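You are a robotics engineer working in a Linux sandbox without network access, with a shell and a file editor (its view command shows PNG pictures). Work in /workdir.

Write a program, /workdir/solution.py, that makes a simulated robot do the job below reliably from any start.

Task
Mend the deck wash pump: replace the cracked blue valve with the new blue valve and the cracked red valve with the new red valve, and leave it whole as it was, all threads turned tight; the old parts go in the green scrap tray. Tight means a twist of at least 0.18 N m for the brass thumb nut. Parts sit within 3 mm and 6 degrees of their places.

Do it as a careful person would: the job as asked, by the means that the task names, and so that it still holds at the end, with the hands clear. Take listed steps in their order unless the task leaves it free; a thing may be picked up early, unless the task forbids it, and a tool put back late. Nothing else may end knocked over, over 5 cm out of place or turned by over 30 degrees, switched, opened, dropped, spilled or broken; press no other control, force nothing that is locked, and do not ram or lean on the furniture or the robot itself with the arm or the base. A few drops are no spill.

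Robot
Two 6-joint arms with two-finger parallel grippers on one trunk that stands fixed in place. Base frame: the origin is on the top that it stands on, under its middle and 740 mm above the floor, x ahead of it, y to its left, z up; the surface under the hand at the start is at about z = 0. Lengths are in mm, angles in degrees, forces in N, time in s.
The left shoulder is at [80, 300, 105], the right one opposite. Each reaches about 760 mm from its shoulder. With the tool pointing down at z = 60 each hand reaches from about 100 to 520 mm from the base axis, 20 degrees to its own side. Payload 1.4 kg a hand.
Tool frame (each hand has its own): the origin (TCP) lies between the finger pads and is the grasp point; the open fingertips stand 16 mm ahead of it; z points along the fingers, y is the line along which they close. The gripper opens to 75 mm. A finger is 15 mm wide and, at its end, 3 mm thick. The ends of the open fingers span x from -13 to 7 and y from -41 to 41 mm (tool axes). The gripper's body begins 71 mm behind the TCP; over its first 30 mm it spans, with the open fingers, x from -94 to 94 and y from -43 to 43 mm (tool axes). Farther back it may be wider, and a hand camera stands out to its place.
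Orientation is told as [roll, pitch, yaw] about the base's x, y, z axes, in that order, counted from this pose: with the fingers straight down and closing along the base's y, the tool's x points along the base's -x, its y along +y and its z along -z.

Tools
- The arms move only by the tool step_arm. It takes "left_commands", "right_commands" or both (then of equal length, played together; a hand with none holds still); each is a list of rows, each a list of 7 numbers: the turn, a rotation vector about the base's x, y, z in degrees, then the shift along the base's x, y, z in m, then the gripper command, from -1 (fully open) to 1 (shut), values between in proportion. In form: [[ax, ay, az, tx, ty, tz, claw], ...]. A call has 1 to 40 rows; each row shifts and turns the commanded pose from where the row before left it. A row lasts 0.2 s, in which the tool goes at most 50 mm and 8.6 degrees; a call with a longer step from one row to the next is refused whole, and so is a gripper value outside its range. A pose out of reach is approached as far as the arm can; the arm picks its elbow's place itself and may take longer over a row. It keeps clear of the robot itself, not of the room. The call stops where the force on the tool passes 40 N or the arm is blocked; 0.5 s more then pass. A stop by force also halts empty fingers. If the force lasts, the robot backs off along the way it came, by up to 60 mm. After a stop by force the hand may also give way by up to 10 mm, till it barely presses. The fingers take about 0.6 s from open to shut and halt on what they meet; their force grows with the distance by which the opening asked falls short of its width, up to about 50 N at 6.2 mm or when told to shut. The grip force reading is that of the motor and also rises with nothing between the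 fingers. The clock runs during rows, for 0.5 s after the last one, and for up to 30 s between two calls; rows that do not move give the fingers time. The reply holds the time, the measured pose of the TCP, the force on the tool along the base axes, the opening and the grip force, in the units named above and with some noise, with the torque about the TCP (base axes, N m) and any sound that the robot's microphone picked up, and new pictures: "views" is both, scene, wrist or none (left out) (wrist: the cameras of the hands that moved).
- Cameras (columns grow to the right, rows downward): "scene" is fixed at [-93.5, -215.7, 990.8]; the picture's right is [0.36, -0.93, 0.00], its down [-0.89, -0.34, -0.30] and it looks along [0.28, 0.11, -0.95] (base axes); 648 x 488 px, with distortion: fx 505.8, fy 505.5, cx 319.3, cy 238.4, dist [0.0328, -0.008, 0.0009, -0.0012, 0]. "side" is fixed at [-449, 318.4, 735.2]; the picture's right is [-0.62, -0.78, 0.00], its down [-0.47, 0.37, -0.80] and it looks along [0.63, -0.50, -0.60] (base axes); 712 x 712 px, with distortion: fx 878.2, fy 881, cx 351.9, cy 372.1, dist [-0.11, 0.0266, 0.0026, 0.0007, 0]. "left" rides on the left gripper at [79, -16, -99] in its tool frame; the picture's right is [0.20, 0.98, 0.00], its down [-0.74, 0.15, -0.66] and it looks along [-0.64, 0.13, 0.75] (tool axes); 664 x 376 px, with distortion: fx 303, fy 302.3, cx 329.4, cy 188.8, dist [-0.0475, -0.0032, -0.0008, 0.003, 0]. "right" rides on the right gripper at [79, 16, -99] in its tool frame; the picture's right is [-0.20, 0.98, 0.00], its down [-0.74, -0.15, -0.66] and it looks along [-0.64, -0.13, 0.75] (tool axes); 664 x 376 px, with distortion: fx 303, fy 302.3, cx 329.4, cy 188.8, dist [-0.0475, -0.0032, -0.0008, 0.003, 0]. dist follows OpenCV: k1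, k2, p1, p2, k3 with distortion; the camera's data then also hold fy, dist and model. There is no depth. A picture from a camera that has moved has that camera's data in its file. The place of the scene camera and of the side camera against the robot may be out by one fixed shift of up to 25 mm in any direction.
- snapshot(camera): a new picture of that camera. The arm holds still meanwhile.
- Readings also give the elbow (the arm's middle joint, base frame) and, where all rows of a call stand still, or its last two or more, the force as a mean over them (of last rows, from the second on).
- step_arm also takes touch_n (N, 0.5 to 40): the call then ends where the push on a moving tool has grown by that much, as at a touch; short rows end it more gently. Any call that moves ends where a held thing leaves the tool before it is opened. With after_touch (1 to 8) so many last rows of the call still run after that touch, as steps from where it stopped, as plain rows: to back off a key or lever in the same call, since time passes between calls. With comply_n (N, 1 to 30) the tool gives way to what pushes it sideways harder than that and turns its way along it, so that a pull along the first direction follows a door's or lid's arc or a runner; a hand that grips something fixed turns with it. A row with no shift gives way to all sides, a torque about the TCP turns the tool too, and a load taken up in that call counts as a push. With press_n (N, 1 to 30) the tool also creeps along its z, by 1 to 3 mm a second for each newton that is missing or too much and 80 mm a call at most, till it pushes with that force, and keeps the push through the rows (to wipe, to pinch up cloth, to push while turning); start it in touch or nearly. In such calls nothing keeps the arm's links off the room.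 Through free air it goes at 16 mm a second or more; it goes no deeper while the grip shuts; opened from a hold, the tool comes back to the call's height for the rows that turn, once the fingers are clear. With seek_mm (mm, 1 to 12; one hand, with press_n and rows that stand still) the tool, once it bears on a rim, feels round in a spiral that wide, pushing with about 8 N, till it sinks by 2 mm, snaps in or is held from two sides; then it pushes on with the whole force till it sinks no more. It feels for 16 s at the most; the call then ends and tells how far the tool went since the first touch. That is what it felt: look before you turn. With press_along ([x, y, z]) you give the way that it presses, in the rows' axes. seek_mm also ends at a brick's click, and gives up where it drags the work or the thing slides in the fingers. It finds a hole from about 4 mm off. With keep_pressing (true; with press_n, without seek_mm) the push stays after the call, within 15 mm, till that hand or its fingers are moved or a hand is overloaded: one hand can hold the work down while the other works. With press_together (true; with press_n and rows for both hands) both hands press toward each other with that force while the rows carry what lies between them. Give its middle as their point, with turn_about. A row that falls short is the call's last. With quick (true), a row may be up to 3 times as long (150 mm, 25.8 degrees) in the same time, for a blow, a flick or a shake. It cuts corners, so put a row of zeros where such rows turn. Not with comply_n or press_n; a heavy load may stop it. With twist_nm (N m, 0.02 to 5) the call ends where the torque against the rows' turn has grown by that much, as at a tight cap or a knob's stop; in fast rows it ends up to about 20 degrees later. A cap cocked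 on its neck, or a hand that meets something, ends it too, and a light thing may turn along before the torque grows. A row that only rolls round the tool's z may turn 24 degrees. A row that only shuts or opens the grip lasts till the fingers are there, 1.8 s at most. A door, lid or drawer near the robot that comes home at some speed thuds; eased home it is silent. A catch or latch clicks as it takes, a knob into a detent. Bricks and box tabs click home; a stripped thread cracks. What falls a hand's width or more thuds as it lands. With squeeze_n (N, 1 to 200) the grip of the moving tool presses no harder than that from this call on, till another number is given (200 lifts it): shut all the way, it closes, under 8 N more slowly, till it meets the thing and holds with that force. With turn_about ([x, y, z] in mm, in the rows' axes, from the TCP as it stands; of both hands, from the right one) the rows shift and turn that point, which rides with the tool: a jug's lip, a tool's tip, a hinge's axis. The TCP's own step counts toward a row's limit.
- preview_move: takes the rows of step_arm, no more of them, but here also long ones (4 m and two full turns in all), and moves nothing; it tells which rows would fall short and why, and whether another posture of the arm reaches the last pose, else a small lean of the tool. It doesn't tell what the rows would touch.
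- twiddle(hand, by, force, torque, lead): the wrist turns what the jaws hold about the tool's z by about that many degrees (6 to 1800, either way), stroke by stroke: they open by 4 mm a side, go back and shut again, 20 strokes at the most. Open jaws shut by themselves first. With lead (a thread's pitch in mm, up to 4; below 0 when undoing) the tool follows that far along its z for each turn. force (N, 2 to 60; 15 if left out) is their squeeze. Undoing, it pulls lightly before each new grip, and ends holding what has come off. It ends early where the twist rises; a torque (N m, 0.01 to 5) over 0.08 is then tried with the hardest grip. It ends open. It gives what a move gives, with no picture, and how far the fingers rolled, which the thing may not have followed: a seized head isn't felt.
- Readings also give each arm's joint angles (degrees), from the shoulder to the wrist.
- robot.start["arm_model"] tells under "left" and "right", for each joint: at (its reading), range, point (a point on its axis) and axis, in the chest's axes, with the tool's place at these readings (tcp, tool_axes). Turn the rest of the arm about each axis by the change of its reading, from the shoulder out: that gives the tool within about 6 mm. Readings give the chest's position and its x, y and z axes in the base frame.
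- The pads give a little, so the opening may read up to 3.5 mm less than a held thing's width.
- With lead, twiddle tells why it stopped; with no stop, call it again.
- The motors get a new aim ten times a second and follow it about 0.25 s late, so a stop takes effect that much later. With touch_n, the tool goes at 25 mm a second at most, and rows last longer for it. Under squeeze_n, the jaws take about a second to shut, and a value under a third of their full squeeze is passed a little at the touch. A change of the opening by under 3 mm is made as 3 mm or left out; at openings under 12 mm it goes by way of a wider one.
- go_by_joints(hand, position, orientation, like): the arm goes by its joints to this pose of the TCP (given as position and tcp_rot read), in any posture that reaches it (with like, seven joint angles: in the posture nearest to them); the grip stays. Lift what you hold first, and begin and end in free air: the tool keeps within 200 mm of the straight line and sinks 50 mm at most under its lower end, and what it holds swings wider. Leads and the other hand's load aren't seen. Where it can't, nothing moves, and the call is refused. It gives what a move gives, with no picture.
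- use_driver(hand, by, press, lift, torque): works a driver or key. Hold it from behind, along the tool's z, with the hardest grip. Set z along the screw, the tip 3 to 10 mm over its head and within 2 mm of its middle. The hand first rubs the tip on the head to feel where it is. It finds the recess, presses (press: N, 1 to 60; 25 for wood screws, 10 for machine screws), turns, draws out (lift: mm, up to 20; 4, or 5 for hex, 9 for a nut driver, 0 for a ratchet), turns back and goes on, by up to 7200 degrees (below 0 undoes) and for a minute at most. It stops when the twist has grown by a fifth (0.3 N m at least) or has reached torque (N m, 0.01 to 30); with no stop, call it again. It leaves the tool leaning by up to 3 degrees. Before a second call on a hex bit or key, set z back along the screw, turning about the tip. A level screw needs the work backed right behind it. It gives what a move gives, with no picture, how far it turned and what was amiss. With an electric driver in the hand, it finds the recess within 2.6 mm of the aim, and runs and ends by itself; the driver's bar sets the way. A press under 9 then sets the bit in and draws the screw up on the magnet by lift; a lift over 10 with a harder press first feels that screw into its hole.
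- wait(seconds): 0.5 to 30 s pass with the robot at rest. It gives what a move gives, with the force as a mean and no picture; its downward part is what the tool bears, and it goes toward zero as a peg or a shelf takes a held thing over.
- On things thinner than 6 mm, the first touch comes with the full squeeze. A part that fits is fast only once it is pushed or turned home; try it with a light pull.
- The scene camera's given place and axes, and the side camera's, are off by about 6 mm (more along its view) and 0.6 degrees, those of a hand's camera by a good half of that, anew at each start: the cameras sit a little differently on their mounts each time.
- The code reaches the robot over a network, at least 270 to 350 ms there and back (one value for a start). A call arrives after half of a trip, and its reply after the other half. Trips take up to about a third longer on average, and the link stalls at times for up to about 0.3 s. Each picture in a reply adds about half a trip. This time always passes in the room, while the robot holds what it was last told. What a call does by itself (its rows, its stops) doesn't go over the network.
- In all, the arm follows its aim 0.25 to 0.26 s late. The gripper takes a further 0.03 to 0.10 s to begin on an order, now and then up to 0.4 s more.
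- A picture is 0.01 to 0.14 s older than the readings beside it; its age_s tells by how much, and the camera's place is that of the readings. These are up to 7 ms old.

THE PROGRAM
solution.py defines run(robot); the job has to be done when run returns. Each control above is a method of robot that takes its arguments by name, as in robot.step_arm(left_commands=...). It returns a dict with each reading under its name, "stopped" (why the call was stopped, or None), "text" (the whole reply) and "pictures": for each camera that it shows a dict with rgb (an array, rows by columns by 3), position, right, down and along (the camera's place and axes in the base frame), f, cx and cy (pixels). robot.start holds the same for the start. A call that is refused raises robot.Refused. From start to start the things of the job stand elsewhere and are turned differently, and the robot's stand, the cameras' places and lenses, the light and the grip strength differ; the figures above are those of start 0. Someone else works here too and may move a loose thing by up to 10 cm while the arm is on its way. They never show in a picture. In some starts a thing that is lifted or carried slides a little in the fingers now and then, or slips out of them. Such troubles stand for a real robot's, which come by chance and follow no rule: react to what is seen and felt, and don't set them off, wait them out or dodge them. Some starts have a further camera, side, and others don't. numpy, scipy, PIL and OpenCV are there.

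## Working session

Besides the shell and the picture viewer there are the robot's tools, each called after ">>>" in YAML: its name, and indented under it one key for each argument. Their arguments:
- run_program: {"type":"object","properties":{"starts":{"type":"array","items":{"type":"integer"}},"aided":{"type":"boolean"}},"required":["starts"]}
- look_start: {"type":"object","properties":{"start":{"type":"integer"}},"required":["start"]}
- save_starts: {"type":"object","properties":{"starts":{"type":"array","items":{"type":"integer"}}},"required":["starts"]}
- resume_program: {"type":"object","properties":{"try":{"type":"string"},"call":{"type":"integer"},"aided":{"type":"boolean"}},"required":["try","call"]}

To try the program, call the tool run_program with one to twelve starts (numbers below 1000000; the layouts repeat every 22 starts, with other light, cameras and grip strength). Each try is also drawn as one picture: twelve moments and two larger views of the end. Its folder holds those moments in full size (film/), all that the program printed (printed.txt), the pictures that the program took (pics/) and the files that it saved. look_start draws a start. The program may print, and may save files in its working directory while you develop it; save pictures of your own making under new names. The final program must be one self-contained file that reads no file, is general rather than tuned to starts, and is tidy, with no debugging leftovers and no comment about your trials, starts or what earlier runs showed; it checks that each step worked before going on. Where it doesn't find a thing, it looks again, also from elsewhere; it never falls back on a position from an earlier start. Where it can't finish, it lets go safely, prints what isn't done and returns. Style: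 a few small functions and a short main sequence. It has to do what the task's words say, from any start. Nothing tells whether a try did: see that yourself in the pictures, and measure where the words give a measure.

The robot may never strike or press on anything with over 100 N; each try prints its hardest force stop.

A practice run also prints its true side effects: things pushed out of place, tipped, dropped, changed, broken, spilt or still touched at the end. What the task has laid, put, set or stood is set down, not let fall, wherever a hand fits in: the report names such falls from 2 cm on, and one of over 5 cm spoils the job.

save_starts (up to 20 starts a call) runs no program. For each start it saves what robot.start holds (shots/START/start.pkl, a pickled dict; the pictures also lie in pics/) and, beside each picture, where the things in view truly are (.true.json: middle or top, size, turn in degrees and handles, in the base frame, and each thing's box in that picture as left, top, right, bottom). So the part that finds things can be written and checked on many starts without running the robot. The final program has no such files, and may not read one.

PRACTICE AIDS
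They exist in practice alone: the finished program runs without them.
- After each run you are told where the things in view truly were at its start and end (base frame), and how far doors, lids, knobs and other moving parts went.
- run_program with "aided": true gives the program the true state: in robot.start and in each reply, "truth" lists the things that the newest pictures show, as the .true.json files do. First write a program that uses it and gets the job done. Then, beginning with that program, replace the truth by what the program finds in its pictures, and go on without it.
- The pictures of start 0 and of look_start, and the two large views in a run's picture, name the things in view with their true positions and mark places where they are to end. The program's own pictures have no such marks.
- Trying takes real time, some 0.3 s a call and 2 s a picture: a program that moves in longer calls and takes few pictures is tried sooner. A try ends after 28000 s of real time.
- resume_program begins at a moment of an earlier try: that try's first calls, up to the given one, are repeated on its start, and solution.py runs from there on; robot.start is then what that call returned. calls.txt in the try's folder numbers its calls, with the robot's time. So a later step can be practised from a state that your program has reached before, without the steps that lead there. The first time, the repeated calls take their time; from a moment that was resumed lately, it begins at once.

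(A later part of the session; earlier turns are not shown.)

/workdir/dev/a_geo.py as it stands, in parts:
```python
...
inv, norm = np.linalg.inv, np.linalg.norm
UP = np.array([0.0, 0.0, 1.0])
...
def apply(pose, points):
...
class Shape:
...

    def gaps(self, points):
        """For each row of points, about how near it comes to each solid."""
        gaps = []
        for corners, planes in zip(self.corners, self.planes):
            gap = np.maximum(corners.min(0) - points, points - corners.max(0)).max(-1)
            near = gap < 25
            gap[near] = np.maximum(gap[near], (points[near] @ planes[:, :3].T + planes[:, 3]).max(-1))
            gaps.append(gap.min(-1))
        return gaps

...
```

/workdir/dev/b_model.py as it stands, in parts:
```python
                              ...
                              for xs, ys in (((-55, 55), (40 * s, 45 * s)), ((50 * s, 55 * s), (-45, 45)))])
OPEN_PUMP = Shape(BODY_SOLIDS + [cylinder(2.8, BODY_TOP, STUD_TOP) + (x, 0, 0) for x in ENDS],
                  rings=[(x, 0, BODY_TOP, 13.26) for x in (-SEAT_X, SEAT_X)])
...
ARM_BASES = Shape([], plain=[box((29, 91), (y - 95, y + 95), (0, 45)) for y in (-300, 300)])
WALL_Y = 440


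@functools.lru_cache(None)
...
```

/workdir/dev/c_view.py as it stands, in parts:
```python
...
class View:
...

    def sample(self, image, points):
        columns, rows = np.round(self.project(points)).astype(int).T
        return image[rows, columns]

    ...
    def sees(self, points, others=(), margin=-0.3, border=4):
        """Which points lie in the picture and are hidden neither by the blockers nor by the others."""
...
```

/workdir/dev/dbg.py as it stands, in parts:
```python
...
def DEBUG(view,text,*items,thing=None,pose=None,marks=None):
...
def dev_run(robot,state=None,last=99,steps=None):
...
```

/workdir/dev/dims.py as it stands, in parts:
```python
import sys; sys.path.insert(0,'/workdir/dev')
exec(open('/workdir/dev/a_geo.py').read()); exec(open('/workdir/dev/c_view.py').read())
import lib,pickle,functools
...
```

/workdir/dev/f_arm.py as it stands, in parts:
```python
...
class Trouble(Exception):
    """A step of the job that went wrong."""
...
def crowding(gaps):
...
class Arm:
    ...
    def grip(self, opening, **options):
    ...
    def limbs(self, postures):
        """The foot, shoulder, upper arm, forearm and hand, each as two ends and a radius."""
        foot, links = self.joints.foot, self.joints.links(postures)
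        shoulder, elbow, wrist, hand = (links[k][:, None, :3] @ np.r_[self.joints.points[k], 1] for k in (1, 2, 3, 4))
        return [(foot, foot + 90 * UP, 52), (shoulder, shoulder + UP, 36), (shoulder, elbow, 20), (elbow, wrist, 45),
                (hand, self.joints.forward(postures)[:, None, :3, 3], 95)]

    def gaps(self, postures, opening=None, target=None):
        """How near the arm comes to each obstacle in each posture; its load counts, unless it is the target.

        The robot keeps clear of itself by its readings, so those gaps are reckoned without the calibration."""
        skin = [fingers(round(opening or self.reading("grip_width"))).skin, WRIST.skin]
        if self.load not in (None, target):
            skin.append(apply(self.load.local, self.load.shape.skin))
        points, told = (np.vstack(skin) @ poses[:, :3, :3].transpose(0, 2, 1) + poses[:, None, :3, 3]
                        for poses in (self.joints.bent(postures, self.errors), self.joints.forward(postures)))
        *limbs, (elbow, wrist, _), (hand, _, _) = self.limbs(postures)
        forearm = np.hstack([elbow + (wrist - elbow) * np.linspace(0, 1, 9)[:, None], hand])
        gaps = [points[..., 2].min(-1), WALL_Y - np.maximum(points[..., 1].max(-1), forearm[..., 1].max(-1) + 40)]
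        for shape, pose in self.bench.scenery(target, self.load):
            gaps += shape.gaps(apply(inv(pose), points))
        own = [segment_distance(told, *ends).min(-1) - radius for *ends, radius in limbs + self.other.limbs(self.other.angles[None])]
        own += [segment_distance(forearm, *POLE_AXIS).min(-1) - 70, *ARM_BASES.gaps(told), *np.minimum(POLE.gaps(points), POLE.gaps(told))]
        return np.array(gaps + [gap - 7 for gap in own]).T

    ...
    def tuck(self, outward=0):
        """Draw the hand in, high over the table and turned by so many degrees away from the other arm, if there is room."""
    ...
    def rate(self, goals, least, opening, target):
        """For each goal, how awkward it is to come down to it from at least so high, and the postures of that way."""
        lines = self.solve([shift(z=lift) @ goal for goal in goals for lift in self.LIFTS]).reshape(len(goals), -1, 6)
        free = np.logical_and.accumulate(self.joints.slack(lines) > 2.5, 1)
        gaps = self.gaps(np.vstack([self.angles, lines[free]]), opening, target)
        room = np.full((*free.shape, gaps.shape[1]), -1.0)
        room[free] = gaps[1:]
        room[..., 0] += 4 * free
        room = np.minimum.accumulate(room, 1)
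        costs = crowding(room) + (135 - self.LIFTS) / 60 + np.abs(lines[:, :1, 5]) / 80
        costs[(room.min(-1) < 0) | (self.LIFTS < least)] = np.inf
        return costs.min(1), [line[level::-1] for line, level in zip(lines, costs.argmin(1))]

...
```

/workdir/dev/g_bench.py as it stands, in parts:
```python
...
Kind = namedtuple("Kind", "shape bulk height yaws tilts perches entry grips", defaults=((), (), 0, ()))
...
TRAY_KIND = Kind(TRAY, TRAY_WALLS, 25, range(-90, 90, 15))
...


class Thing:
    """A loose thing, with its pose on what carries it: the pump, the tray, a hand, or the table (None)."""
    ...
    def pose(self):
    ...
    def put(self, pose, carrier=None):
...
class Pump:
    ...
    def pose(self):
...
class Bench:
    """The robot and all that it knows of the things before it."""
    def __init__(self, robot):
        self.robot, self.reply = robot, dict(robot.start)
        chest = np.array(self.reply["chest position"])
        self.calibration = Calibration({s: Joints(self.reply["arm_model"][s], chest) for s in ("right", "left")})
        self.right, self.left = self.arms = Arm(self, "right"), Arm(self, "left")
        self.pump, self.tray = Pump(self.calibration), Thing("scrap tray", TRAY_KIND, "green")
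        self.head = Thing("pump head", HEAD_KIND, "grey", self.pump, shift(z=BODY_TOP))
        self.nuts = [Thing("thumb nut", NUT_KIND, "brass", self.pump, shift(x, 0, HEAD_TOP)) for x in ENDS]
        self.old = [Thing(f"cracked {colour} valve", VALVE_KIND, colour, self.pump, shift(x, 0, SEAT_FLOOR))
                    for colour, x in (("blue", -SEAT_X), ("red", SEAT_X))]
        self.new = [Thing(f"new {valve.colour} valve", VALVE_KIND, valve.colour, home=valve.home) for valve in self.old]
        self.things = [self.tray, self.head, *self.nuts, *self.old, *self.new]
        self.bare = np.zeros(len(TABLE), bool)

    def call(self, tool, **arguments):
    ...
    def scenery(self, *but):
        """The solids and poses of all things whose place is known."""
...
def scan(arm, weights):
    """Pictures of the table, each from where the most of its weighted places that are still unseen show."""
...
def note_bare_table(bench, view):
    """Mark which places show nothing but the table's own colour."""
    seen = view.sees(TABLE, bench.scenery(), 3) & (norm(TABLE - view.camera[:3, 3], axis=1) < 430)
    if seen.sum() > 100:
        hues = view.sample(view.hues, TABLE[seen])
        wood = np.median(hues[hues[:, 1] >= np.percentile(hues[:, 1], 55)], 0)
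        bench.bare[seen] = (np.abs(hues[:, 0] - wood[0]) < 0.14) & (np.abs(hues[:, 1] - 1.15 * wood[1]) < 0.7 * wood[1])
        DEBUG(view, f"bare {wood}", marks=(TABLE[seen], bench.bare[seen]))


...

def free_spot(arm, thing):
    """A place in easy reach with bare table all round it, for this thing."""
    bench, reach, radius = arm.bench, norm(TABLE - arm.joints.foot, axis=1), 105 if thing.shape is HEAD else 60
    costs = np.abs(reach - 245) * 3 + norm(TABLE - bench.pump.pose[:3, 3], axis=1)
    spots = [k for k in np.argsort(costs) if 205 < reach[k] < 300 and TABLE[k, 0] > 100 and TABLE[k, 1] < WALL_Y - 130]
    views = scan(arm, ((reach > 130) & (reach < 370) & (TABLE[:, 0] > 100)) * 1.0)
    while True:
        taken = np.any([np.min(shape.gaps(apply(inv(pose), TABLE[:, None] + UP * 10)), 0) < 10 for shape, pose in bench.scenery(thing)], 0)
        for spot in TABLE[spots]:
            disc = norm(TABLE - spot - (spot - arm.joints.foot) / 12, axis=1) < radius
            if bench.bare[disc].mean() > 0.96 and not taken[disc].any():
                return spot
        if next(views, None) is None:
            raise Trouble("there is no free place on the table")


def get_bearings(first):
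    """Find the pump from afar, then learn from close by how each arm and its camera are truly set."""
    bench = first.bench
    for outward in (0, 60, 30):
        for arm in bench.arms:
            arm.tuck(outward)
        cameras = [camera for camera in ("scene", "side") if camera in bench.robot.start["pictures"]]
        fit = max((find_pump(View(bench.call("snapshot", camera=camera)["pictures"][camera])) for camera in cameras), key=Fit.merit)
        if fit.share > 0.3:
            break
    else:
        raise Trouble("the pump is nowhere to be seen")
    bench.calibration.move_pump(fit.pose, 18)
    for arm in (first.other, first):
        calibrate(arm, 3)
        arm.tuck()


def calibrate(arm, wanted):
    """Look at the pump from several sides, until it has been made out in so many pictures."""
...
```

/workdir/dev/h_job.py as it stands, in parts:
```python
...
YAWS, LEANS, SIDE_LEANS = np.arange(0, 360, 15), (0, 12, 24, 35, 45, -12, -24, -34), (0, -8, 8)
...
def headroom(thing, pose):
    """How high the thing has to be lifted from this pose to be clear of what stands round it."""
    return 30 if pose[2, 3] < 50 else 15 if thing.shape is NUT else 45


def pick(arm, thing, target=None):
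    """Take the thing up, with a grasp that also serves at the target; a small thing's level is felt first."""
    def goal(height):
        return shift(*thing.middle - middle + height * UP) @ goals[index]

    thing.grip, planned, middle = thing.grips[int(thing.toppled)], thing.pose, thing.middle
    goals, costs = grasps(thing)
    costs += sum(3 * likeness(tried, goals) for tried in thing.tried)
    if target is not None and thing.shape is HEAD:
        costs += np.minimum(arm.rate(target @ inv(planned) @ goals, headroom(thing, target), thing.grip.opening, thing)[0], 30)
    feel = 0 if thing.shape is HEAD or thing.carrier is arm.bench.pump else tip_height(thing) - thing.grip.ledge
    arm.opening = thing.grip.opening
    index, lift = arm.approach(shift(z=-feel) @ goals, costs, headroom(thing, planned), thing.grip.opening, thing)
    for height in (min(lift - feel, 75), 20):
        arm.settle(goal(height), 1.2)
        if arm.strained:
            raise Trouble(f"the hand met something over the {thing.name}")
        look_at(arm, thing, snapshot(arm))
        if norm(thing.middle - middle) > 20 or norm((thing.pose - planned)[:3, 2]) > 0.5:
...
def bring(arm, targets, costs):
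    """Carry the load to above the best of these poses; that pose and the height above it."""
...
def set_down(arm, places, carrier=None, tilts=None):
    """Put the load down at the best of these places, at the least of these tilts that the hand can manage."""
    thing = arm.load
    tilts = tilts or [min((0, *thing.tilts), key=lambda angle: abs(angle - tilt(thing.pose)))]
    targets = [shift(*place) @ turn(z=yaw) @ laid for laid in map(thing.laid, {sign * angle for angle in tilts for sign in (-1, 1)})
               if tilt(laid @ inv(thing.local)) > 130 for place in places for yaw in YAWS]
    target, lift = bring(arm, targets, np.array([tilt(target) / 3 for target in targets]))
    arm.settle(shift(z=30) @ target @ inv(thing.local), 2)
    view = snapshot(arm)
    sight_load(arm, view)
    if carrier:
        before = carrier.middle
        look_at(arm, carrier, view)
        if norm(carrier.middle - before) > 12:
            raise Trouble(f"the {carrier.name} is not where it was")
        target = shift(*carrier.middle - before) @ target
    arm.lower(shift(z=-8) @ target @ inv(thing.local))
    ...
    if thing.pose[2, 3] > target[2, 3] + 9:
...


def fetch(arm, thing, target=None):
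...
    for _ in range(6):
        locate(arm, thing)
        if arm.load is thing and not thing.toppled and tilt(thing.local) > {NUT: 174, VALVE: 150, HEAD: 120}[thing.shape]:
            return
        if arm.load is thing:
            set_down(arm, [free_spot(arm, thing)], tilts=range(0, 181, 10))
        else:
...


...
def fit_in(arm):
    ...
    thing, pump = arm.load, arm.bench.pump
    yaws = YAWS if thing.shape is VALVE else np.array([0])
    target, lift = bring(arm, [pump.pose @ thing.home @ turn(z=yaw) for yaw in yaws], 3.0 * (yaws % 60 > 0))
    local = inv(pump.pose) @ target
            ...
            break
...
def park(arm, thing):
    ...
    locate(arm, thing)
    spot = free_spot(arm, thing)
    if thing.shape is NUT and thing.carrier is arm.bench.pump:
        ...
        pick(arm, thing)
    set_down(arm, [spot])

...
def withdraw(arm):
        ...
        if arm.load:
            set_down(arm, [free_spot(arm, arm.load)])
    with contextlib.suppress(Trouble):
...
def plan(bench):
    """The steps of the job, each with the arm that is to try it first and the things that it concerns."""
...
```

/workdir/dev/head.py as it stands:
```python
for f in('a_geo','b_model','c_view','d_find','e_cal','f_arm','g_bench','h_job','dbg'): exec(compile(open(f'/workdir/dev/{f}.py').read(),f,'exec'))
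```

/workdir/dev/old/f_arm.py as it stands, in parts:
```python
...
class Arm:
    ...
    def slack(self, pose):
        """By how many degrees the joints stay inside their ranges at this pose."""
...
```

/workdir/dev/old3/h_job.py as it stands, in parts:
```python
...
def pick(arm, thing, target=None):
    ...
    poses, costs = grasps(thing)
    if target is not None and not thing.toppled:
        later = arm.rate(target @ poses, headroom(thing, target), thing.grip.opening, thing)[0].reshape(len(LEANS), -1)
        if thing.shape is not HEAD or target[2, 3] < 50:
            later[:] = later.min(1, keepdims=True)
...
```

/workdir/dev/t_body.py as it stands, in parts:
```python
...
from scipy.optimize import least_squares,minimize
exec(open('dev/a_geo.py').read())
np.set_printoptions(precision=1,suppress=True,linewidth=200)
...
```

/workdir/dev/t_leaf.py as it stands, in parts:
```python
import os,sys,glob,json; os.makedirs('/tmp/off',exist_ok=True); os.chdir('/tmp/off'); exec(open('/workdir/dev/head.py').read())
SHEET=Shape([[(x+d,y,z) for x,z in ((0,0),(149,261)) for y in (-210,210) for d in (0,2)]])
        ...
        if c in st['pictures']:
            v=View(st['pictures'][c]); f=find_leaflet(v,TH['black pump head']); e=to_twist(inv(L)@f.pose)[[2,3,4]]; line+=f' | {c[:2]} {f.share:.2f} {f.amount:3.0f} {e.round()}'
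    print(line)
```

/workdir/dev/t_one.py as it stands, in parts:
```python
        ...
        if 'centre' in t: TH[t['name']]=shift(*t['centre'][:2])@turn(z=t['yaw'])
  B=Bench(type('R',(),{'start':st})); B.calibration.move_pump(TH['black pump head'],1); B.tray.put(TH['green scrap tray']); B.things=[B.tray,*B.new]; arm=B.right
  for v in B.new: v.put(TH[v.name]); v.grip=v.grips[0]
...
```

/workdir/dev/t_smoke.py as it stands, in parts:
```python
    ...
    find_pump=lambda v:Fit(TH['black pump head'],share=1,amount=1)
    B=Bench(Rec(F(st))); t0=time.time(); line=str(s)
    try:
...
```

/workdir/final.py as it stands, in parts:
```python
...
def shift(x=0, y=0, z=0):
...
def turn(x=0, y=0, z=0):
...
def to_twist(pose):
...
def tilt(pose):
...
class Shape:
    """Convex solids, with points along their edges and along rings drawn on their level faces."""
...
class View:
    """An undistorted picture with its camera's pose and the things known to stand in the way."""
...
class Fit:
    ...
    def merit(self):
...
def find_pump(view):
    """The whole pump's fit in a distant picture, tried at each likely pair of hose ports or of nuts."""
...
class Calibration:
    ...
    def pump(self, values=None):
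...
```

```bash
cd /workdir; cat > /tmp/e.py <<'E'
import sys; sys.path.insert(0,'/workdir/dev'); from sub import sub
sub('dev/b_model.py',('''OPEN_PUMP = Shape(''','''LEAFLET = Shape([[(x, y, z) for x, z in ((0, 0), (149, 262), (193, 0)) for y in (-210, 210)]])
OPEN_PUMP = Shape('''))
open('/workdir/dev/d_find.py','a').write('''

def find_leaflet(view):
    """Where the leaflet stands behind the pump: the pose with no table showing on its face, but just outside it."""
    def table_share(points):
        points = (np.array(points) @ poses[:, :3, :3].transpose(0, 2, 1) + poses[:, None, :3, 3]).reshape(-1, 3)
        seen, share = view.sees(points), np.full(len(points), 0.3)
        share[seen] = view.sample(wood, points[seen])
        return share.reshape(len(poses), -1).mean(1)

    def frame(margin):
        slope = np.array([0.57, 0, 1])
        return ([(0, y, 0) - margin * (slope if margin < 0 else np.eye(3)[0]) for y in range(-200, 201, 40)]
                + [slope * z + (0, side * (210 + margin), 0) for z in range(10, 200, 40) for side in (-1, 1)])

    wood = cv2.blur(view.table_mask(TABLE[view.sees(TABLE) & (TABLE[:, 0] < 250)]) * 1.0, (3, 3))
    poses = np.array([shift(x, y) @ turned for turned in (turn(z=yaw) for yaw in range(-30, 31, 3))
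                      for x in range(230, 470, 10) for y in range(-220, 221, 15)])
    return poses[np.argmax(table_share(frame(12) + frame(25)) - table_share(frame(-10) + frame(-25)))]
''')
sub('dev/c_view.py',('''    def sample(self''','''    def table_mask(self, places):
        """Where the picture has the colour of the wood that prevails at these places."""
        hues = self.sample(self.hues, places)
        warm, yellow = np.median(hues[hues[:, 1] >= np.percentile(hues[:, 1], 55)], 0)
        return (np.abs(self.hues[..., 0] - warm) < 0.14) & (np.abs(self.hues[..., 1] - 1.15 * yellow) < 0.7 * yellow)

    def sample(self'''))
s=open('/workdir/dev/g_bench.py').read()
a=s.index('        hues = view.sample(view.hues'); b=s.index('        DEBUG(view, f"bare')
sub('dev/g_bench.py',(s[a:b],'        bench.bare[seen] = view.sample(view.table_mask(TABLE[seen]), TABLE[seen])\n'),('f"bare {wood}"','"bare"'),
('TABLE = np.array([(x, y, 0.0) for x in range(-150, 400, 10) for y in range(-520, WALL_Y, 10)])\n',''))
sub('dev/b_model.py',('WALL_Y = 440\n','WALL_Y = 440\nTABLE = np.array([(x, y, 0.0) for x in range(-150, 400, 10) for y in range(-520, WALL_Y, 10)])\n'))
s=open('/workdir/dev/t_leaf.py').read(); a=s.index('SHEET='); b=s.index('out=[]')
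sub('dev/t_leaf.py',(s[a:b],''),("f=find_leaflet(v,TH['black pump head']); e=to_twist(inv(L)@f.pose)[[2,3,4]]; line+=f' | {c[:2]} {f.share:.2f} {f.amount:3.0f} {e.round()}'","f=find_leaflet(v); e=to_twist(inv(L)@f)[[2,3,4]]; line+=f' {c[:2]}{e.round().astype(int)}'"),("print(line)","print(line,end=' |' if s%3<2 else '\\n')"))
E
python /tmp/e.py; time python dev/t_leaf.py 0 40
```

```text
 0 sc[ 0 18  5] si[ 0  4 -6] | 1 sc[  1 -11  -8] si[ -2 -21  -9] | 2 sc[  0  -1 -14] si[0 2 1]
 3 sc[ -1 -10 -13] si[-1 -8 17] | 4 sc[ 0 13  6] si[ 0 13  6] | 5 sc[ 3 10 -3] si[-3  0 12]
 6 sc[0 0 3] si[  0 -14 -25] | 7 sc[ 0 21  8] si[ 0 11  8] | 8 sc[  1  14 -12] si[  1  -7 -26]
 9 sc[  2  22 -10] si[-1 10  5] |10 sc[-2 -1 11] si[  1 -19  -7] |11 sc[ 2 -8 -1] si[2 2 0]
12 sc[ 0  8 -4] si[  0   7 -19] |13 sc[-2  4 19] si[ 1  4 19] |14 sc[  3 -14   9] si[  6 -22 -21]
15 sc[-1  6  6] si[  2   1 -11] |16 sc[  0 -15  31] si[  0 -17 -14] |17 sc[  0 -12  10] si[  0 -12  10]
18 sc[  0   1 -14] si[  0  10 -16] |19 sc[  3 -22  -1] si[  0 -11 -16] |20 sc[ 2  3 -6] si[-1 -7 -4]
21 sc[-2  6 15] si[-8 -6 28] |22 sc[ 3 -5 -4] si[  0   0 -21] |23 sc[-2 -2  7] si[ 1 -1 -8]
24 sc[-3 15 13] si[ 0 15 13] |25 sc[ 2 21  0] si[-4 22 15] |26 sc[ 0  1 19] si[ -3 -19  16]
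27 sc[ 0  0 -3] si[  0 -10  -2] |28 sc[  0 -10   5] si[  0 -12 -10] |29 sc[  0 -21 -35] si[ 0 11 -7]
30 sc[  1   4 -12] si[  4   3 -27] |31 sc[ -1 -30   1] si[ -1 -20   2] |32 sc[-2 -1 11] si[ 4 11 -2]
33 sc[ -1  14 -14] si[ -1  14 -14] |34 sc[ 0  1 27] si[  0 -12  -2] |35 sc[  1  -2 -12] si[  1 -12 -13]
36 sc[ -3 -13  -6] si[  0 -12 -21] |37 sc[ 2 -3  3] si[ -1 -22  -3] |38 sc[  0 -15  16] si[  3 -16   1]
39 sc[ 0 -2 14] si[  0 -25 -11] |
real	0m23.160s
user	0m38.247s
sys	0m2.136s
```

```bash
cd /workdir; cat > /tmp/e.py <<'E'
import sys; sys.path.insert(0,'/workdir/dev'); from sub import sub
sub('dev/a_geo.py',('''    def gaps(self, points):
        """For each row of points, about how near it comes to each solid."""''','''    def gaps(self, points, radius=0):
        """For each row of points, or of balls with this radius, about how near it comes to each solid."""'''),
('near = gap < 25','near = gap < radius + 25'),('gaps.append(gap.min(-1))','gaps.append(gap.min(-1) - radius)'))
sub('dev/f_arm.py',('gaps += shape.gaps(apply(inv(pose), points))','gaps += list(np.minimum(shape.gaps(apply(inv(pose), points)), shape.gaps(apply(inv(pose), forearm), 45)))'),
('shoulder + UP, 36), (shoulder, elbow, 20)','shoulder + UP, 32), (shoulder, elbow, 12)'))
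sub('dev/g_bench.py',('''        self.things = [self.tray,''','''        self.leaflet = Thing("leaflet", Kind(LEAFLET, LEAFLET, 262, ()), "white")
        self.things = [self.leaflet, self.tray,'''),
('''        fit = max((find_pump(View(bench.call("snapshot", camera=camera)["pictures"][camera])) for camera in cameras), key=Fit.merit)
''','''        views = [View(bench.call("snapshot", camera=camera)["pictures"][camera]) for camera in cameras]
        fit, view = max(zip(map(find_pump, views), views), key=lambda pair: pair[0].merit())
'''),
('''    for arm in (first.other, first):
        calibrate(arm, 3)
        arm.tuck()
''','''    bench.leaflet.put(find_leaflet(view))
    for arm in (first.other, first):
        calibrate(arm, 3)
        arm.tuck()
    bench.leaflet.put(shift(*(bench.pump.pose - fit.pose)[:2, 3]) @ bench.leaflet.pose)
    log("leaflet", to_twist(bench.leaflet.pose))
'''),('Find the pump from afar','Find the pump and the leaflet from afar'))
sub('dev/t_smoke.py',("    B=Bench(","    find_leaflet=lambda v:TH['pump leaflet']@turn(z=90)@shift(-96)\n    B=Bench("))
sub('dev/t_one.py',("B.things=[B.tray,*B.new];","B.leaflet.put(TH['pump leaflet']@turn(z=90)@shift(-96)); B.things=[B.leaflet,B.tray,*B.new];"))
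E
python /tmp/e.py; (python dev/t_one.py 8 15 > /tmp/o1 &) ; timeout 550 python dev/t_smoke.py 2 12 6 17; cat /tmp/o1
```

```text
2 [ 290.03 -369.98] [270.01 180.02] [320.01 289.99] step 6 mount the left hand finds no way in for the new blue valve 537.6 29s
12 [ 300.01 -269.97] [190.03 120.02] step 4 park there is no free place on the table 873.8 34s
6 [ 290.   -369.93] [290.05 219.96] step 4 park there is no free place on the table 715.6 34s
17 [ 299.99 -270.04] [250.03  69.96] [320.03 279.99] 718.2 24s
8 new blue valve [ 61. -87.] feasible 114 5s cost 2+5 lean [-12.  -0.] lift 135 gaps {} route 3
8 new red valve [  99. -190.] feasible 3 3s cost 5+17 lean [-12.   8.] lift 75 gaps {-24: 9, -14: 10, -13: 6, -5: 3} route 3
15 new blue valve [ 117. -250.] feasible 15 2s cost 6+15 lean [-12.   8.] lift 30 gaps {-14: 1, -13: 6, -5: 9} route 3
15 new red valve [  27. -167.] feasible 153 3s cost 1+5 lean [-12.  -0.] lift 105 gaps {-5: 6} route 3
```

```bash
cd /workdir; cat > /tmp/e.py <<'E'
import sys; sys.path.insert(0,'/workdir/dev'); from sub import sub
s=open('/workdir/dev/g_bench.py').read()
a=s.index('def free_spot'); b=s.index('def get_bearings')
sub('dev/g_bench.py',(s[a:b],'''def free_spots(arm, thing):
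    """Some places in easy reach with bare table all round them; small things leave those by the pump to the head."""
    bench, foot, radius = arm.bench, arm.joints.foot, 92 if thing.shape is HEAD else 55
    reach = norm(TABLE - foot, axis=1)
    costs = 2 * np.abs(reach - 240) + (norm(TABLE - bench.pump.pose[:3, 3], axis=1) if thing.shape is HEAD else np.abs(TABLE - foot)[:, 1])
    spots = [TABLE[k] for k in np.argsort(costs) if 170 < reach[k] < 340 and TABLE[k, 0] > 100 and abs(TABLE[k, 1]) < 345]
    views, free = scan(arm, ((reach > 100) & (reach < 370) & (TABLE[:, 0] > 90)) * 1.0), []
    taken = np.any([np.min(shape.gaps(apply(inv(pose), TABLE[:, None] + UP * 10)), 0) < 10 for shape, pose in bench.scenery(thing)], 0)
    while True:
        for spot in spots:
            disc = norm(TABLE - spot, axis=1) < radius
            if bench.bare[disc].mean() > 0.95 and not taken[disc].any() and all(norm(spot - other) > 25 for other in free):
                free.append(spot)
        if free:
            return free[:6]
        if next(views, None) is None:
            raise Trouble("there is no free place on the table")


'''))
sub('dev/h_job.py',('[free_spot(arm, thing)]','free_spots(arm, thing)'),('[free_spot(arm, arm.load)]','free_spots(arm, arm.load)'),('spot = free_spot(arm, thing)','spots = free_spots(arm, thing)'),('set_down(arm, [spot])','set_down(arm, spots)'),
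('''    targets = [shift(*place) @ turn(z=yaw) @ laid for laid in map(thing.laid, {sign * angle for angle in tilts for sign in (-1, 1)})
               if tilt(laid @ inv(thing.local)) > 130 for place in places for yaw in YAWS]
    target, lift = bring(arm, targets, np.array([tilt(target) / 3 for target in targets]))
''','''    rests = [laid for laid in map(thing.laid, {sign * angle for angle in tilts for sign in (-1, 1)}) if tilt(laid @ inv(thing.local)) > 130]
    target, lift = bring(arm, [shift(*place) @ turn(z=yaw) @ laid for laid in rests for place in places for yaw in YAWS],
                         [tilt(laid) / 3 + rank / 4 for laid in rests for rank in range(len(places)) for _ in YAWS])
'''))
E
python /tmp/e.py; timeout 550 python dev/t_smoke.py 12 6 2;  grep -E "TROUB|STEP|lean" /tmp/off/out.txt | tail -22 | head -8
```

```text
12 [ 300.03 -300.  ] [210.07 120.01] [240.01 339.97] 708.3 28s
6 [ 259.99 -139.95] [300.07 300.03] [189.95 160.  ] step 6 mount the left hand finds no way in for the new blue valve 545.9 32s
2 [ 229.98 -300.05] [289.99 270.01] [199.96 159.95] 896.5 37s
grasp miss [ 0.    0.    0.    0.02 -0.   -0.  ] lean [-0. -0.] lift 135
TROUBLE the right hand finds no way in for the new blue valve
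TROUBLE the left hand finds no way in for the new blue valve
grasp miss [ 0.   -0.    0.    0.03 -0.   -0.  ] lean [-0. -0.] lift 135
TROUBLE the right hand finds no way in for the new blue valve
TROUBLE the left hand finds no way in for the new blue valve
grasp miss [ 0.    0.    0.   -0.06  0.03 -0.  ] lean [-0. -0.] lift 135
TROUBLE the right hand finds no way in for the new blue valve
```

```bash
cd /workdir; sed 's/^CUR=\[..\]/CUR=[""]\n_ap=Arm.approach\ndef ap(s,goals,costs,least,opening,target):\n    try: return _ap(s,goals,costs,least,opening,target)\n    except OutOfReach:\n        a,l=s.rate(goals,least,opening,target); print("feasible",np.isfinite(a).sum(),len(a),goals[0][:3,3],to_twist(target.local))\n        for i in range(0,24,3):\n            q=s.solve([shift(z=z)@goals[i] for z in (0,48)]); g=s.gaps(q,opening,target).min(0); print(q[1].round(),a[i].round(1),{j-len(g):round(float(x)) for j,x in enumerate(g) if x<5})\n        raise SystemExit\nArm.approach=ap/' dev/t_smoke.py > /tmp/s.py; python /tmp/s.py 6
```

```text
feasible 0 24 [170.58   7.58 119.2 ] [   0.   -180.     -0.     -1.72    0.     29.2 ]
[ 68.   3.  92.  85.  90. 164.] inf {-38: 5}
[ 63.   8.  86.  86.  90. 114.] inf {-38: 5}
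[63. 15. 77. 87. 90. 69.] inf {-38: 5}
[67. 21. 69. 89. 90. 28.] inf {-38: 5}
[ 72.  22.  68.  90.  90. -12.] inf {-38: 5}
[ 76.  18.  74.  88.  90. -53.] inf {-38: 5}
[ 78.  11.  83.  86.  90. -96.] inf {-38: 5}
[  74.    4.   90.   85.   90. -145.] inf {-38: 5}
```

```bash
cd /workdir; cat > /tmp/e.py <<'E'
import sys; sys.path.insert(0,'/workdir/dev'); from sub import sub
sub('dev/f_arm.py',('''        free = np.logical_and.accumulate(self.joints.slack(lines) > 2.5, 1)
''','''        slack = np.minimum.accumulate(self.joints.slack(lines), 1)
        free = slack > 2.5
'''),('costs = crowding(room) + (135 - self.LIFTS) / 60 +','costs = crowding(room) + 5 / np.maximum(slack, 2.5) + (135 - self.LIFTS) / 60 +'))
sub('dev/h_job.py',('return 30 if pose[2, 3] < 50 else 15 if thing.shape is NUT else 45','return 30 if pose[2, 3] < 50 else {NUT: 15, VALVE: 30, HEAD: 45}[thing.shape]'),
('''    if target is not None and thing.shape is HEAD:
        costs += np.minimum(arm.rate(target @ inv(planned) @ goals, headroom(thing, target), thing.grip.opening, thing)[0], 30)
''','''    if target is not None and not thing.toppled:
        costs += np.minimum(awkwardness(arm, thing, inv(planned) @ goals, target), 30 if thing.shape is HEAD else 12)
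'''),
('''def pick(arm''','''def awkwardness(arm, thing, holds, target):
    """How awkward each hold (a tool pose in the thing's frame, at all yaws in turn) is at the target."""
    costs = arm.rate(target @ holds, headroom(thing, target), thing.grip.opening, thing)[0]
    return costs if thing.shape is HEAD else costs.reshape(-1, len(YAWS)).min(1).repeat(len(YAWS))


def pick(arm'''),
('''    """Get the thing into the hand, upright and about square to the fingers; to that end it may be stood elsewhere first."""
''','''    """Get the thing into the hand with a hold that serves at the target; to that end it may be stood elsewhere first."""
    def serves():
        if thing.shape is NUT:
            return tilt(thing.local) > 174
        return awkwardness(arm, thing, np.array([turn(z=yaw) for yaw in yaws_in_place(thing)]) @ inv(thing.local), target).min() < np.inf

'''),('tilt(thing.local) > {NUT: 174, VALVE: 150, HEAD: 120}[thing.shape]','serves()'),
('''    yaws = YAWS if thing.shape is VALVE else np.array([0])
''','''    yaws = yaws_in_place(thing)
'''),
('''def awkwardness(''','''def yaws_in_place(thing):
    return YAWS if thing.shape is VALVE else np.array([0])


def awkwardness('''))
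E
python /tmp/e.py; (timeout 550 python dev/t_smoke.py 11 15 8 > /tmp/o1 &); sed 's#/tmp/off#/tmp/off2#g' dev/t_smoke.py > /tmp/s2.py; timeout 550 python /tmp/s2.py 6 2 21; sleep 20; cat /tmp/o1;  grep -E "TROUB|lean" /tmp/off/out.txt | sed 's/grasp miss.*lean//' | tr '\n' ';'
```

```text
6 [ 259.99 -139.95] [300.07 300.03] [190.01 159.97] 705.5 30s
2 [ 230.08 -299.95] [289.99 270.01] [199.96 160.03] 682.9 32s
21 [ 310.04 -309.96] [299.94 270.  ] [240.   140.03] 690.9 34s
11 [ 329.93 -260.02] [309.99  70.05] [289.98 190.05] 709.2 35s
15 [300.06 -99.94] [299.98 270.01] [300.02 150.03] 682.2 33s
8 [ 300.   -330.02] [270.02 299.94] [240.02 140.03] 686.7 37s
 [12. -0.] lift 48; [12. -0.] lift 75; [-24.  -0.] lift 135; [12. -0.] lift 75; [12. -0.] lift 75; [12. -0.] lift 135; [-0. -0.] lift 105; [-0. -0.] lift 135; [12. -0.] lift 48; [12. -0.] lift 48; [-12.   8.] lift 30; [12. -0.] lift 75; [12. -0.] lift 48; [12. -0.] lift 135; [-0. -0.] lift 135; [-0. -0.] lift 105; [12. -0.] lift 48; [12. -0.] lift 48; [24. -0.] lift 135; [12. -0.] lift 48; [-12.   8.] lift 75; [12. -0.] lift 135; [-0. -0.] lift 135; [-0. -0.] lift 135;
```

```bash
cd /workdir; cat > solution.py <<'E'
exec(open('/workdir/dev/head.py').read())
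def run(robot):
    dev_run(robot,steps=lambda b:plan(b)[:2]+[(park,b.right,v) for v in b.new])
E
```

```text
(no output)
```

>>> run_program:
  starts: [15,11,8,13,17,21,19]
  aided: true

```text
start 15: the program ran to its end; ended at 293 s after 260 calls; force stops 0; side effects: none; picture: runs/022_start15/film.png
truly, at the start (base frame, mm): deck wash pump middle [153.0, -18.0, 65.0], turned -88.0 degrees; new blue valve middle [117.0, -250.0, 13.0], turned -93.0 degrees; new red valve middle [27.0, -167.0, 13.0], turned -63.0 degrees; black pump head middle [155.0, -18.0, 120.0], turned -88.0 degrees; brass thumb nut middle [154.0, 40.0, 130.0], turned -88.0 degrees; brass thumb nut middle [157.0, -76.0, 130.0], turned -88.0 degrees; green scrap tray top [221.0, -180.0, 4.0], turned 124.0 degrees; green scrap tray middle [221.0, -180.0, 13.0], turned -56.0 degrees; brown plug middle [342.0, -523.0, 7.0], turned 0.0 degrees; orange plug middle [299.0, -547.0, 7.0], turned 0.0 degrees; pump leaflet middle [494.0, -12.0, 133.0], turned -107.0 degrees
truly, at the end (base frame, mm): deck wash pump middle [153.0, -18.0, 65.0], turned -88.0 degrees; new blue valve middle [116.0, -250.0, 13.0], turned -93.0 degrees; new red valve middle [27.0, -167.0, 13.0], turned -63.0 degrees; black pump head middle [155.0, -18.0, 120.0], turned -88.0 degrees; brass thumb nut middle [154.0, 40.0, 130.0], turned -88.0 degrees; brass thumb nut middle [157.0, -76.0, 130.0], turned -88.0 degrees; green scrap tray top [221.0, -180.0, 4.0], turned 124.0 degrees; green scrap tray middle [221.0, -180.0, 13.0], turned -56.0 degrees; purple plug middle [256.0, -523.0, 7.0], turned 0.0 degrees; grey plug middle [213.0, -547.0, 7.0], turned 0.0 degrees; brown plug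 middle [342.0, -523.0, 7.0], turned 0.0 degrees; orange plug middle [299.0, -547.0, 7.0], turned 0.0 degrees; pump leaflet middle [494.0, -12.0, 133.0], turned -107.0 degrees
FAILED step 2 k
  File "h_job", line 62, in pick
  File "f_arm", line 257, in approach
<run_path>.OutOfReach: the right hand finds no way in for the new blue valve

start 11: the program ran to its end; ended at 203 s after 105 calls; force stops 0; side effects: none; picture: runs/022_start11/film.png
truly, at the start (base frame, mm): deck wash pump middle [156.0, -46.0, 65.0], turned -103.0 degrees; new blue valve middle [49.0, -79.0, 13.0], turned -100.0 degrees; new red valve middle [87.0, -175.0, 13.0], turned -128.0 degrees; black pump head middle [158.0, -47.0, 120.0], turned -103.0 degrees; brass thumb nut middle [171.0, 10.0, 130.0], turned -103.0 degrees; brass thumb nut middle [146.0, -103.0, 130.0], turned -103.0 degrees; green scrap tray top [221.0, -246.0, 4.0], turned 77.0 degrees; green scrap tray middle [221.0, -246.0, 13.0], turned -103.0 degrees; brown plug middle [342.0, -523.0, 7.0], turned 0.0 degrees; purple plug middle [256.0, -523.0, 7.0], turned 0.0 degrees; orange plug middle [299.0, -547.0, 7.0], turned 0.0 degrees; pump leaflet middle [503.0, 7.0, 133.0], turned -98.0 degrees; grey plug middle [213.0, -547.0, 7.0], turned 0.0 degrees
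truly, at the end (base frame, mm): deck wash pump middle [156.0, -46.0, 65.0], turned -103.0 degrees; new blue valve middle [371.0, -280.0, 13.0], turned -145.0 degrees; new red valve middle [326.0, -166.0, 13.0], turned -20.0 degrees; black pump head middle [158.0, -47.0, 120.0], turned -103.0 degrees; brass thumb nut middle [171.0, 10.0, 130.0], turned -103.0 degrees; brass thumb nut middle [146.0, -103.0, 130.0], turned -103.0 degrees; green scrap tray top [221.0, -246.0, 4.0], turned 77.0 degrees; green scrap tray middle [221.0, -246.0, 13.0], turned -103.0 degrees; purple plug middle [256.0, -523.0, 7.0], turned 0.0 degrees; grey plug middle [213.0, -547.0, 7.0], turned 0.0 degrees; brown plug middle [342.0, -523.0, 7.0], turned 0.0 degrees; orange plug middle [299.0, -547.0, 7.0], turned 0.0 degrees; pump leaflet middle [503.0, 7.0, 133.0], turned -98.0 degrees
done

start 8: the program ran to its end; ended at 182 s after 90 calls; force stops 0; side effects: none; picture: runs/022_start8/film.png
truly, at the start (base frame, mm): deck wash pump middle [186.0, -39.0, 65.0], turned -67.0 degrees; new blue valve middle [61.0, -87.0, 13.0], turned -63.0 degrees; new red valve middle [99.0, -190.0, 13.0], turned -87.0 degrees; black pump head middle [189.0, -38.0, 120.0], turned -67.0 degrees; brass thumb nut middle [166.0, 16.0, 130.0], turned -67.0 degrees; brass thumb nut middle [212.0, -91.0, 130.0], turned -67.0 degrees; green scrap tray top [250.0, -219.0, 4.0], turned 102.0 degrees; green scrap tray middle [250.0, -219.0, 13.0], turned -78.0 degrees; brown plug middle [342.0, -523.0, 7.0], turned 0.0 degrees; purple plug middle [256.0, -523.0, 7.0], turned 0.0 degrees; orange plug middle [299.0, -547.0, 7.0], turned 0.0 degrees; pump leaflet middle [452.0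, 35.0, 133.0], turned -88.0 degrees; grey plug middle [213.0, -547.0, 7.0], turned 0.0 degrees
truly, at the end (base frame, mm): deck wash pump middle [186.0, -39.0, 65.0], turned -67.0 degrees; new blue valve middle [298.0, -329.0, 13.0], turned 180.0 degrees; new red valve middle [378.0, -310.0, 13.0], turned -113.0 degrees; black pump head middle [189.0, -38.0, 120.0], turned -67.0 degrees; brass thumb nut middle [166.0, 16.0, 130.0], turned -67.0 degrees; brass thumb nut middle [212.0, -91.0, 130.0], turned -67.0 degrees; green scrap tray top [250.0, -219.0, 4.0], turned 102.0 degrees; green scrap tray middle [250.0, -219.0, 13.0], turned -78.0 degrees; purple plug middle [256.0, -523.0, 7.0], turned 0.0 degrees; grey plug middle [213.0, -547.0, 7.0], turned 0.0 degrees; brown plug middle [342.0, -523.0, 7.0], turned 0.0 degrees; orange plug middle [299.0, -547.0, 7.0], turned 0.0 degrees; pump leaflet middle [452.0, 35.0, 133.0], turned -88.0 degrees
done

start 13: the program ran to its end; ended at 223 s after 150 calls; force stops 0; side effects: none; picture: runs/022_start13/film.png
truly, at the start (base frame, mm): deck wash pump middle [163.0, -40.0, 65.0], turned -110.0 degrees; new blue valve middle [49.0, -168.0, 13.0], turned -68.0 degrees; new red valve middle [40.0, -70.0, 13.0], turned -122.0 degrees; black pump head middle [165.0, -41.0, 120.0], turned -110.0 degrees; brass thumb nut middle [186.0, 13.0, 130.0], turned -110.0 degrees; brass thumb nut middle [145.0, -95.0, 130.0], turned -110.0 degrees; green scrap tray top [217.0, -242.0, 4.0], turned 84.0 degrees; green scrap tray middle [217.0, -242.0, 13.0], turned -96.0 degrees; brown plug middle [342.0, -523.0, 7.0], turned 0.0 degrees; purple plug middle [256.0, -523.0, 7.0], turned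 0.0 degrees; orange plug middle [299.0, -547.0, 7.0], turned 0.0 degrees; pump leaflet middle [449.0, -40.0, 133.0], turned -97.0 degrees
truly, at the end (base frame, mm): deck wash pump middle [163.0, -40.0, 65.0], turned -110.0 degrees; new blue valve middle [271.0, -125.0, 13.0], turned -97.0 degrees; new red valve middle [301.0, -54.0, 13.0], turned -64.0 degrees; black pump head middle [165.0, -41.0, 120.0], turned -110.0 degrees; brass thumb nut middle [186.0, 13.0, 130.0], turned -110.0 degrees; brass thumb nut middle [145.0, -95.0, 130.0], turned -110.0 degrees; green scrap tray top [217.0, -242.0, 4.0], turned 84.0 degrees; green scrap tray middle [217.0, -242.0, 13.0], turned -96.0 degrees; purple plug middle [256.0, -523.0, 7.0], turned 0.0 degrees; grey plug middle [213.0, -547.0, 7.0], turned 0.0 degrees; brown plug middle [342.0, -523.0, 7.0], turned 0.0 degrees; orange plug middle [299.0, -547.0, 7.0], turned 0.0 degrees; pump leaflet middle [451.0, -40.0, 133.0], turned -97.0 degrees
done

start 17: the program ran to its end; ended at 207 s after 96 calls; force stops 0; side effects: none; picture: runs/022_start17/film.png
truly, at the start (base frame, mm): deck wash pump middle [140.0, -38.0, 65.0], turned -107.0 degrees; new blue valve middle [-70.0, -85.0, 13.0], turned -118.0 degrees; new red valve middle [30.0, -135.0, 13.0], turned -92.0 degrees; black pump head middle [142.0, -38.0, 120.0], turned -107.0 degrees; brass thumb nut middle [159.0, 17.0, 130.0], turned -107.0 degrees; brass thumb nut middle [126.0, -94.0, 130.0], turned -107.0 degrees; green scrap tray top [204.0, -217.0, 4.0], turned 84.0 degrees; green scrap tray middle [204.0, -217.0, 13.0], turned -96.0 degrees; pump leaflet middle [447.0, 47.0, 133.0], turned -111.0 degrees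; brown plug middle [292.0, -523.0, 7.0], turned 0.0 degrees; orange plug middle [249.0, -547.0, 7.0], turned 0.0 degrees; purple plug middle [206.0, -523.0, 7.0], turned 0.0 degrees; grey plug middle [163.0, -547.0, 7.0], turned 0.0 degrees
truly, at the end (base frame, mm): deck wash pump middle [140.0, -38.0, 65.0], turned -107.0 degrees; new blue valve middle [318.0, -295.0, 13.0], turned 45.0 degrees; new red valve middle [319.0, -216.0, 13.0], turned 30.0 degrees; black pump head middle [142.0, -38.0, 120.0], turned -107.0 degrees; brass thumb nut middle [159.0, 17.0, 130.0], turned -107.0 degrees; brass thumb nut middle [126.0, -94.0, 130.0], turned -107.0 degrees; green scrap tray top [204.0, -217.0, 4.0], turned 84.0 degrees; green scrap tray middle [204.0, -217.0, 13.0], turned -96.0 degrees; purple plug middle [206.0, -523.0, 7.0], turned 0.0 degrees; brown plug middle [292.0, -523.0, 7.0], turned 0.0 degrees; orange plug middle [249.0, -547.0, 7.0], turned 0.0 degrees; grey plug middle [163.0, -547.0, 7.0], turned 0.0 degrees; pump leaflet middle [447.0, 47.0, 133.0], turned -111.0 degrees
done

start 21: the program ran to its end; ended at 188 s after 93 calls; force stops 0; side effects: none; picture: runs/022_start21/film.png
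truly, at the start (base frame, mm): deck wash pump middle [150.0, -24.0, 65.0], turned -98.0 degrees; new blue valve middle [13.0, -188.0, 13.0], turned -76.0 degrees; new red valve middle [120.0, -224.0, 13.0], turned -57.0 degrees; black pump head middle [152.0, -24.0, 120.0], turned -98.0 degrees; brass thumb nut middle [161.0, 33.0, 130.0], turned -98.0 degrees; brass thumb nut middle [144.0, -82.0, 130.0], turned -98.0 degrees; green scrap tray top [209.0, -256.0, 4.0], turned 79.0 degrees; green scrap tray middle [209.0, -256.0, 13.0], turned -101.0 degrees; pump leaflet middle [456.0, 35.0, 133.0], turned -100.0 degrees; brown plug middle [292.0, -523.0, 7.0], turned 0.0 degrees; grey plug middle [163.0, -547.0, 7.0], turned 0.0 degrees
truly, at the end (base frame, mm): deck wash pump middle [150.0, -24.0, 65.0], turned -98.0 degrees; new blue valve middle [329.0, -290.0, 13.0], turned 119.0 degrees; new red valve middle [251.0, -141.0, 13.0], turned -12.0 degrees; black pump head middle [152.0, -24.0, 120.0], turned -98.0 degrees; brass thumb nut middle [161.0, 33.0, 130.0], turned -98.0 degrees; brass thumb nut middle [144.0, -82.0, 130.0], turned -98.0 degrees; green scrap tray top [209.0, -256.0, 4.0], turned 79.0 degrees; green scrap tray middle [209.0, -256.0, 13.0], turned -101.0 degrees; purple plug middle [206.0, -523.0, 7.0], turned 0.0 degrees; brown plug middle [292.0, -523.0, 7.0], turned 0.0 degrees; orange plug middle [249.0, -547.0, 7.0], turned 0.0 degrees; grey plug middle [163.0, -547.0, 7.0], turned 0.0 degrees; pump leaflet middle [456.0, 35.0, 133.0], turned -100.0 degrees
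done

start 19: the program ran to its end; ended at 219 s after 103 calls; force stops 0; side effects: none; picture: runs/022_start19/film.png
truly, at the start (base frame, mm): deck wash pump middle [151.0, -48.0, 65.0], turned -73.0 degrees; new blue valve middle [-61.0, -136.0, 13.0], turned -109.0 degrees; new red valve middle [46.0, -176.0, 13.0], turned -67.0 degrees; black pump head middle [154.0, -47.0, 120.0], turned -73.0 degrees; brass thumb nut middle [137.0, 8.0, 130.0], turned -73.0 degrees; brass thumb nut middle [171.0, -103.0, 130.0], turned -73.0 degrees; green scrap tray top [181.0, -258.0, 4.0], turned 74.0 degrees; green scrap tray middle [181.0, -258.0, 13.0], turned -106.0 degrees; brown plug middle [292.0, -523.0, 7.0], turned 0.0 degrees; pump leaflet middle [408.0, 0.0, 133.0], turned -93.0 degrees; orange plug middle [249.0, -547.0, 7.0], turned 0.0 degrees; purple plug middle [206.0, -523.0, 7.0], turned 0.0 degrees; grey plug middle [163.0, -547.0, 7.0], turned 0.0 degrees
truly, at the end (base frame, mm): deck wash pump middle [151.0, -48.0, 65.0], turned -73.0 degrees; new blue valve middle [323.0, -298.0, 13.0], turned 59.0 degrees; new red valve middle [402.0, -276.0, 13.0], turned 113.0 degrees; black pump head middle [154.0, -47.0, 120.0], turned -73.0 degrees; brass thumb nut middle [137.0, 8.0, 130.0], turned -73.0 degrees; brass thumb nut middle [171.0, -103.0, 130.0], turned -73.0 degrees; green scrap tray top [181.0, -258.0, 4.0], turned 74.0 degrees; green scrap tray middle [181.0, -258.0, 13.0], turned -106.0 degrees; purple plug middle [206.0, -523.0, 7.0], turned 0.0 degrees; brown plug middle [292.0, -523.0, 7.0], turned 0.0 degrees; orange plug middle [249.0, -547.0, 7.0], turned 0.0 degrees; grey plug middle [163.0,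 -547.0, 7.0], turned 0.0 degrees; pump leaflet middle [408.0, 0.0, 133.0], turned -93.0 degrees
done
```

```bash
cd /workdir; cat > dev/digest.sh <<'E'
#!/bin/bash
# digest.sh RUN...: one compact line per event
for d in "$@"; do echo "== $d prev-fail $(grep -c preview $d/out.txt) lean-events $(grep -c 'leant' $d/out.txt)"; grep -E "^(TROUBLE|level|grasp miss|set down|STEP)" $d/out.txt | python3 -c "
import sys,re
o=[]
for l in sys.stdin:
    n=[float(x) for x in re.findall(r'-?\d+\.?\d*(?:e-?\d+)?',l)]
    if l.startswith('STEP'): o.append('|%d'%n[0])
    elif l.startswith('level'): o.append('L%s%.1f(%.1f,%.1f)'%('' if 'True' in l else '?',n[0],n[4],n[5]))
    elif l.startswith('grasp'): o.append('G%.1f,%.1f,%.1f<%d,%d>'%(*n[3:6],n[6],n[7]))
    elif l.startswith('set'): o.append('S%.1f'%n[2])
    else: o.append('!'+l[12:70].strip().replace('the ','')+'!')
print(' '.join(o))"; done
E
chmod +x dev/digest.sh; dev/digest.sh runs/022_*
```

```text
== runs/022_start11 prev-fail 9 lean-events 0
|0 |1 |2 L5.6(0.4,-0.1) G-0.8,1.0,-0.9<35,0> S-1.2 |3 L6.8(0.8,-0.3) G1.0,0.0,-0.5<-34,0> S1.2
== runs/022_start13 prev-fail 44 lean-events 0
|0 |1 |2 L5.0(2.2,-0.3) G-0.6,-0.7,-1.0<-12,0> S3.0 |3 L7.6(2.1,0.0) G-0.9,-0.2,-0.6<-24,0> S-3.4
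== runs/022_start15 prev-fail 151 lean-events 0
|0 |1 |2 !new blue valve is too near robot for this grasp! !right hand finds no way in for new blue valve! !left hand finds no way in for new blue valve! !right hand finds no way in for new blue valve! L?-7.7(9.5,-2.2) !fingers do not feel new blue valve where it seems to b! !new blue valve is not where it was! !left hand finds no way in for new blue valve! !right hand finds no way in for new blue valve! !left hand finds no way in for new blue valve! !right hand finds no way in for new blue valve!
== runs/022_start17 prev-fail 0 lean-events 0
|0 |1 |2 L8.2(1.1,0.2) G-1.2,-1.1,-1.8<-12,0> S-5.2 |3 L7.0(1.0,-0.3) G-1.1,-0.6,-2.0<-12,0> S-1.6
== runs/022_start19 prev-fail 0 lean-events 0
|0 |1 |2 L5.4(-0.1,0.7) G-0.7,-0.6,-0.3<0,0> S-1.3 |3 L3.3(-4.9,-6.7) G-5.0,-0.5,0.1<0,0> S-5.5
== runs/022_start21 prev-fail 0 lean-events 0
|0 |1 |2 L5.6(0.2,0.1) G-1.2,0.1,-0.2<0,0> S0.3 |3 L2.9(0.6,0.8) G-1.3,-0.7,-0.7<-12,8> S-1.2
== runs/022_start8 prev-fail 0 lean-events 0
|0 |1 |2 L4.2(-0.2,0.7) G-1.2,-0.1,0.2<24,0> S-1.3 |3 L3.7(-0.1,0.5) G-0.6,-0.7,-0.7<0,8> S-2.1
```

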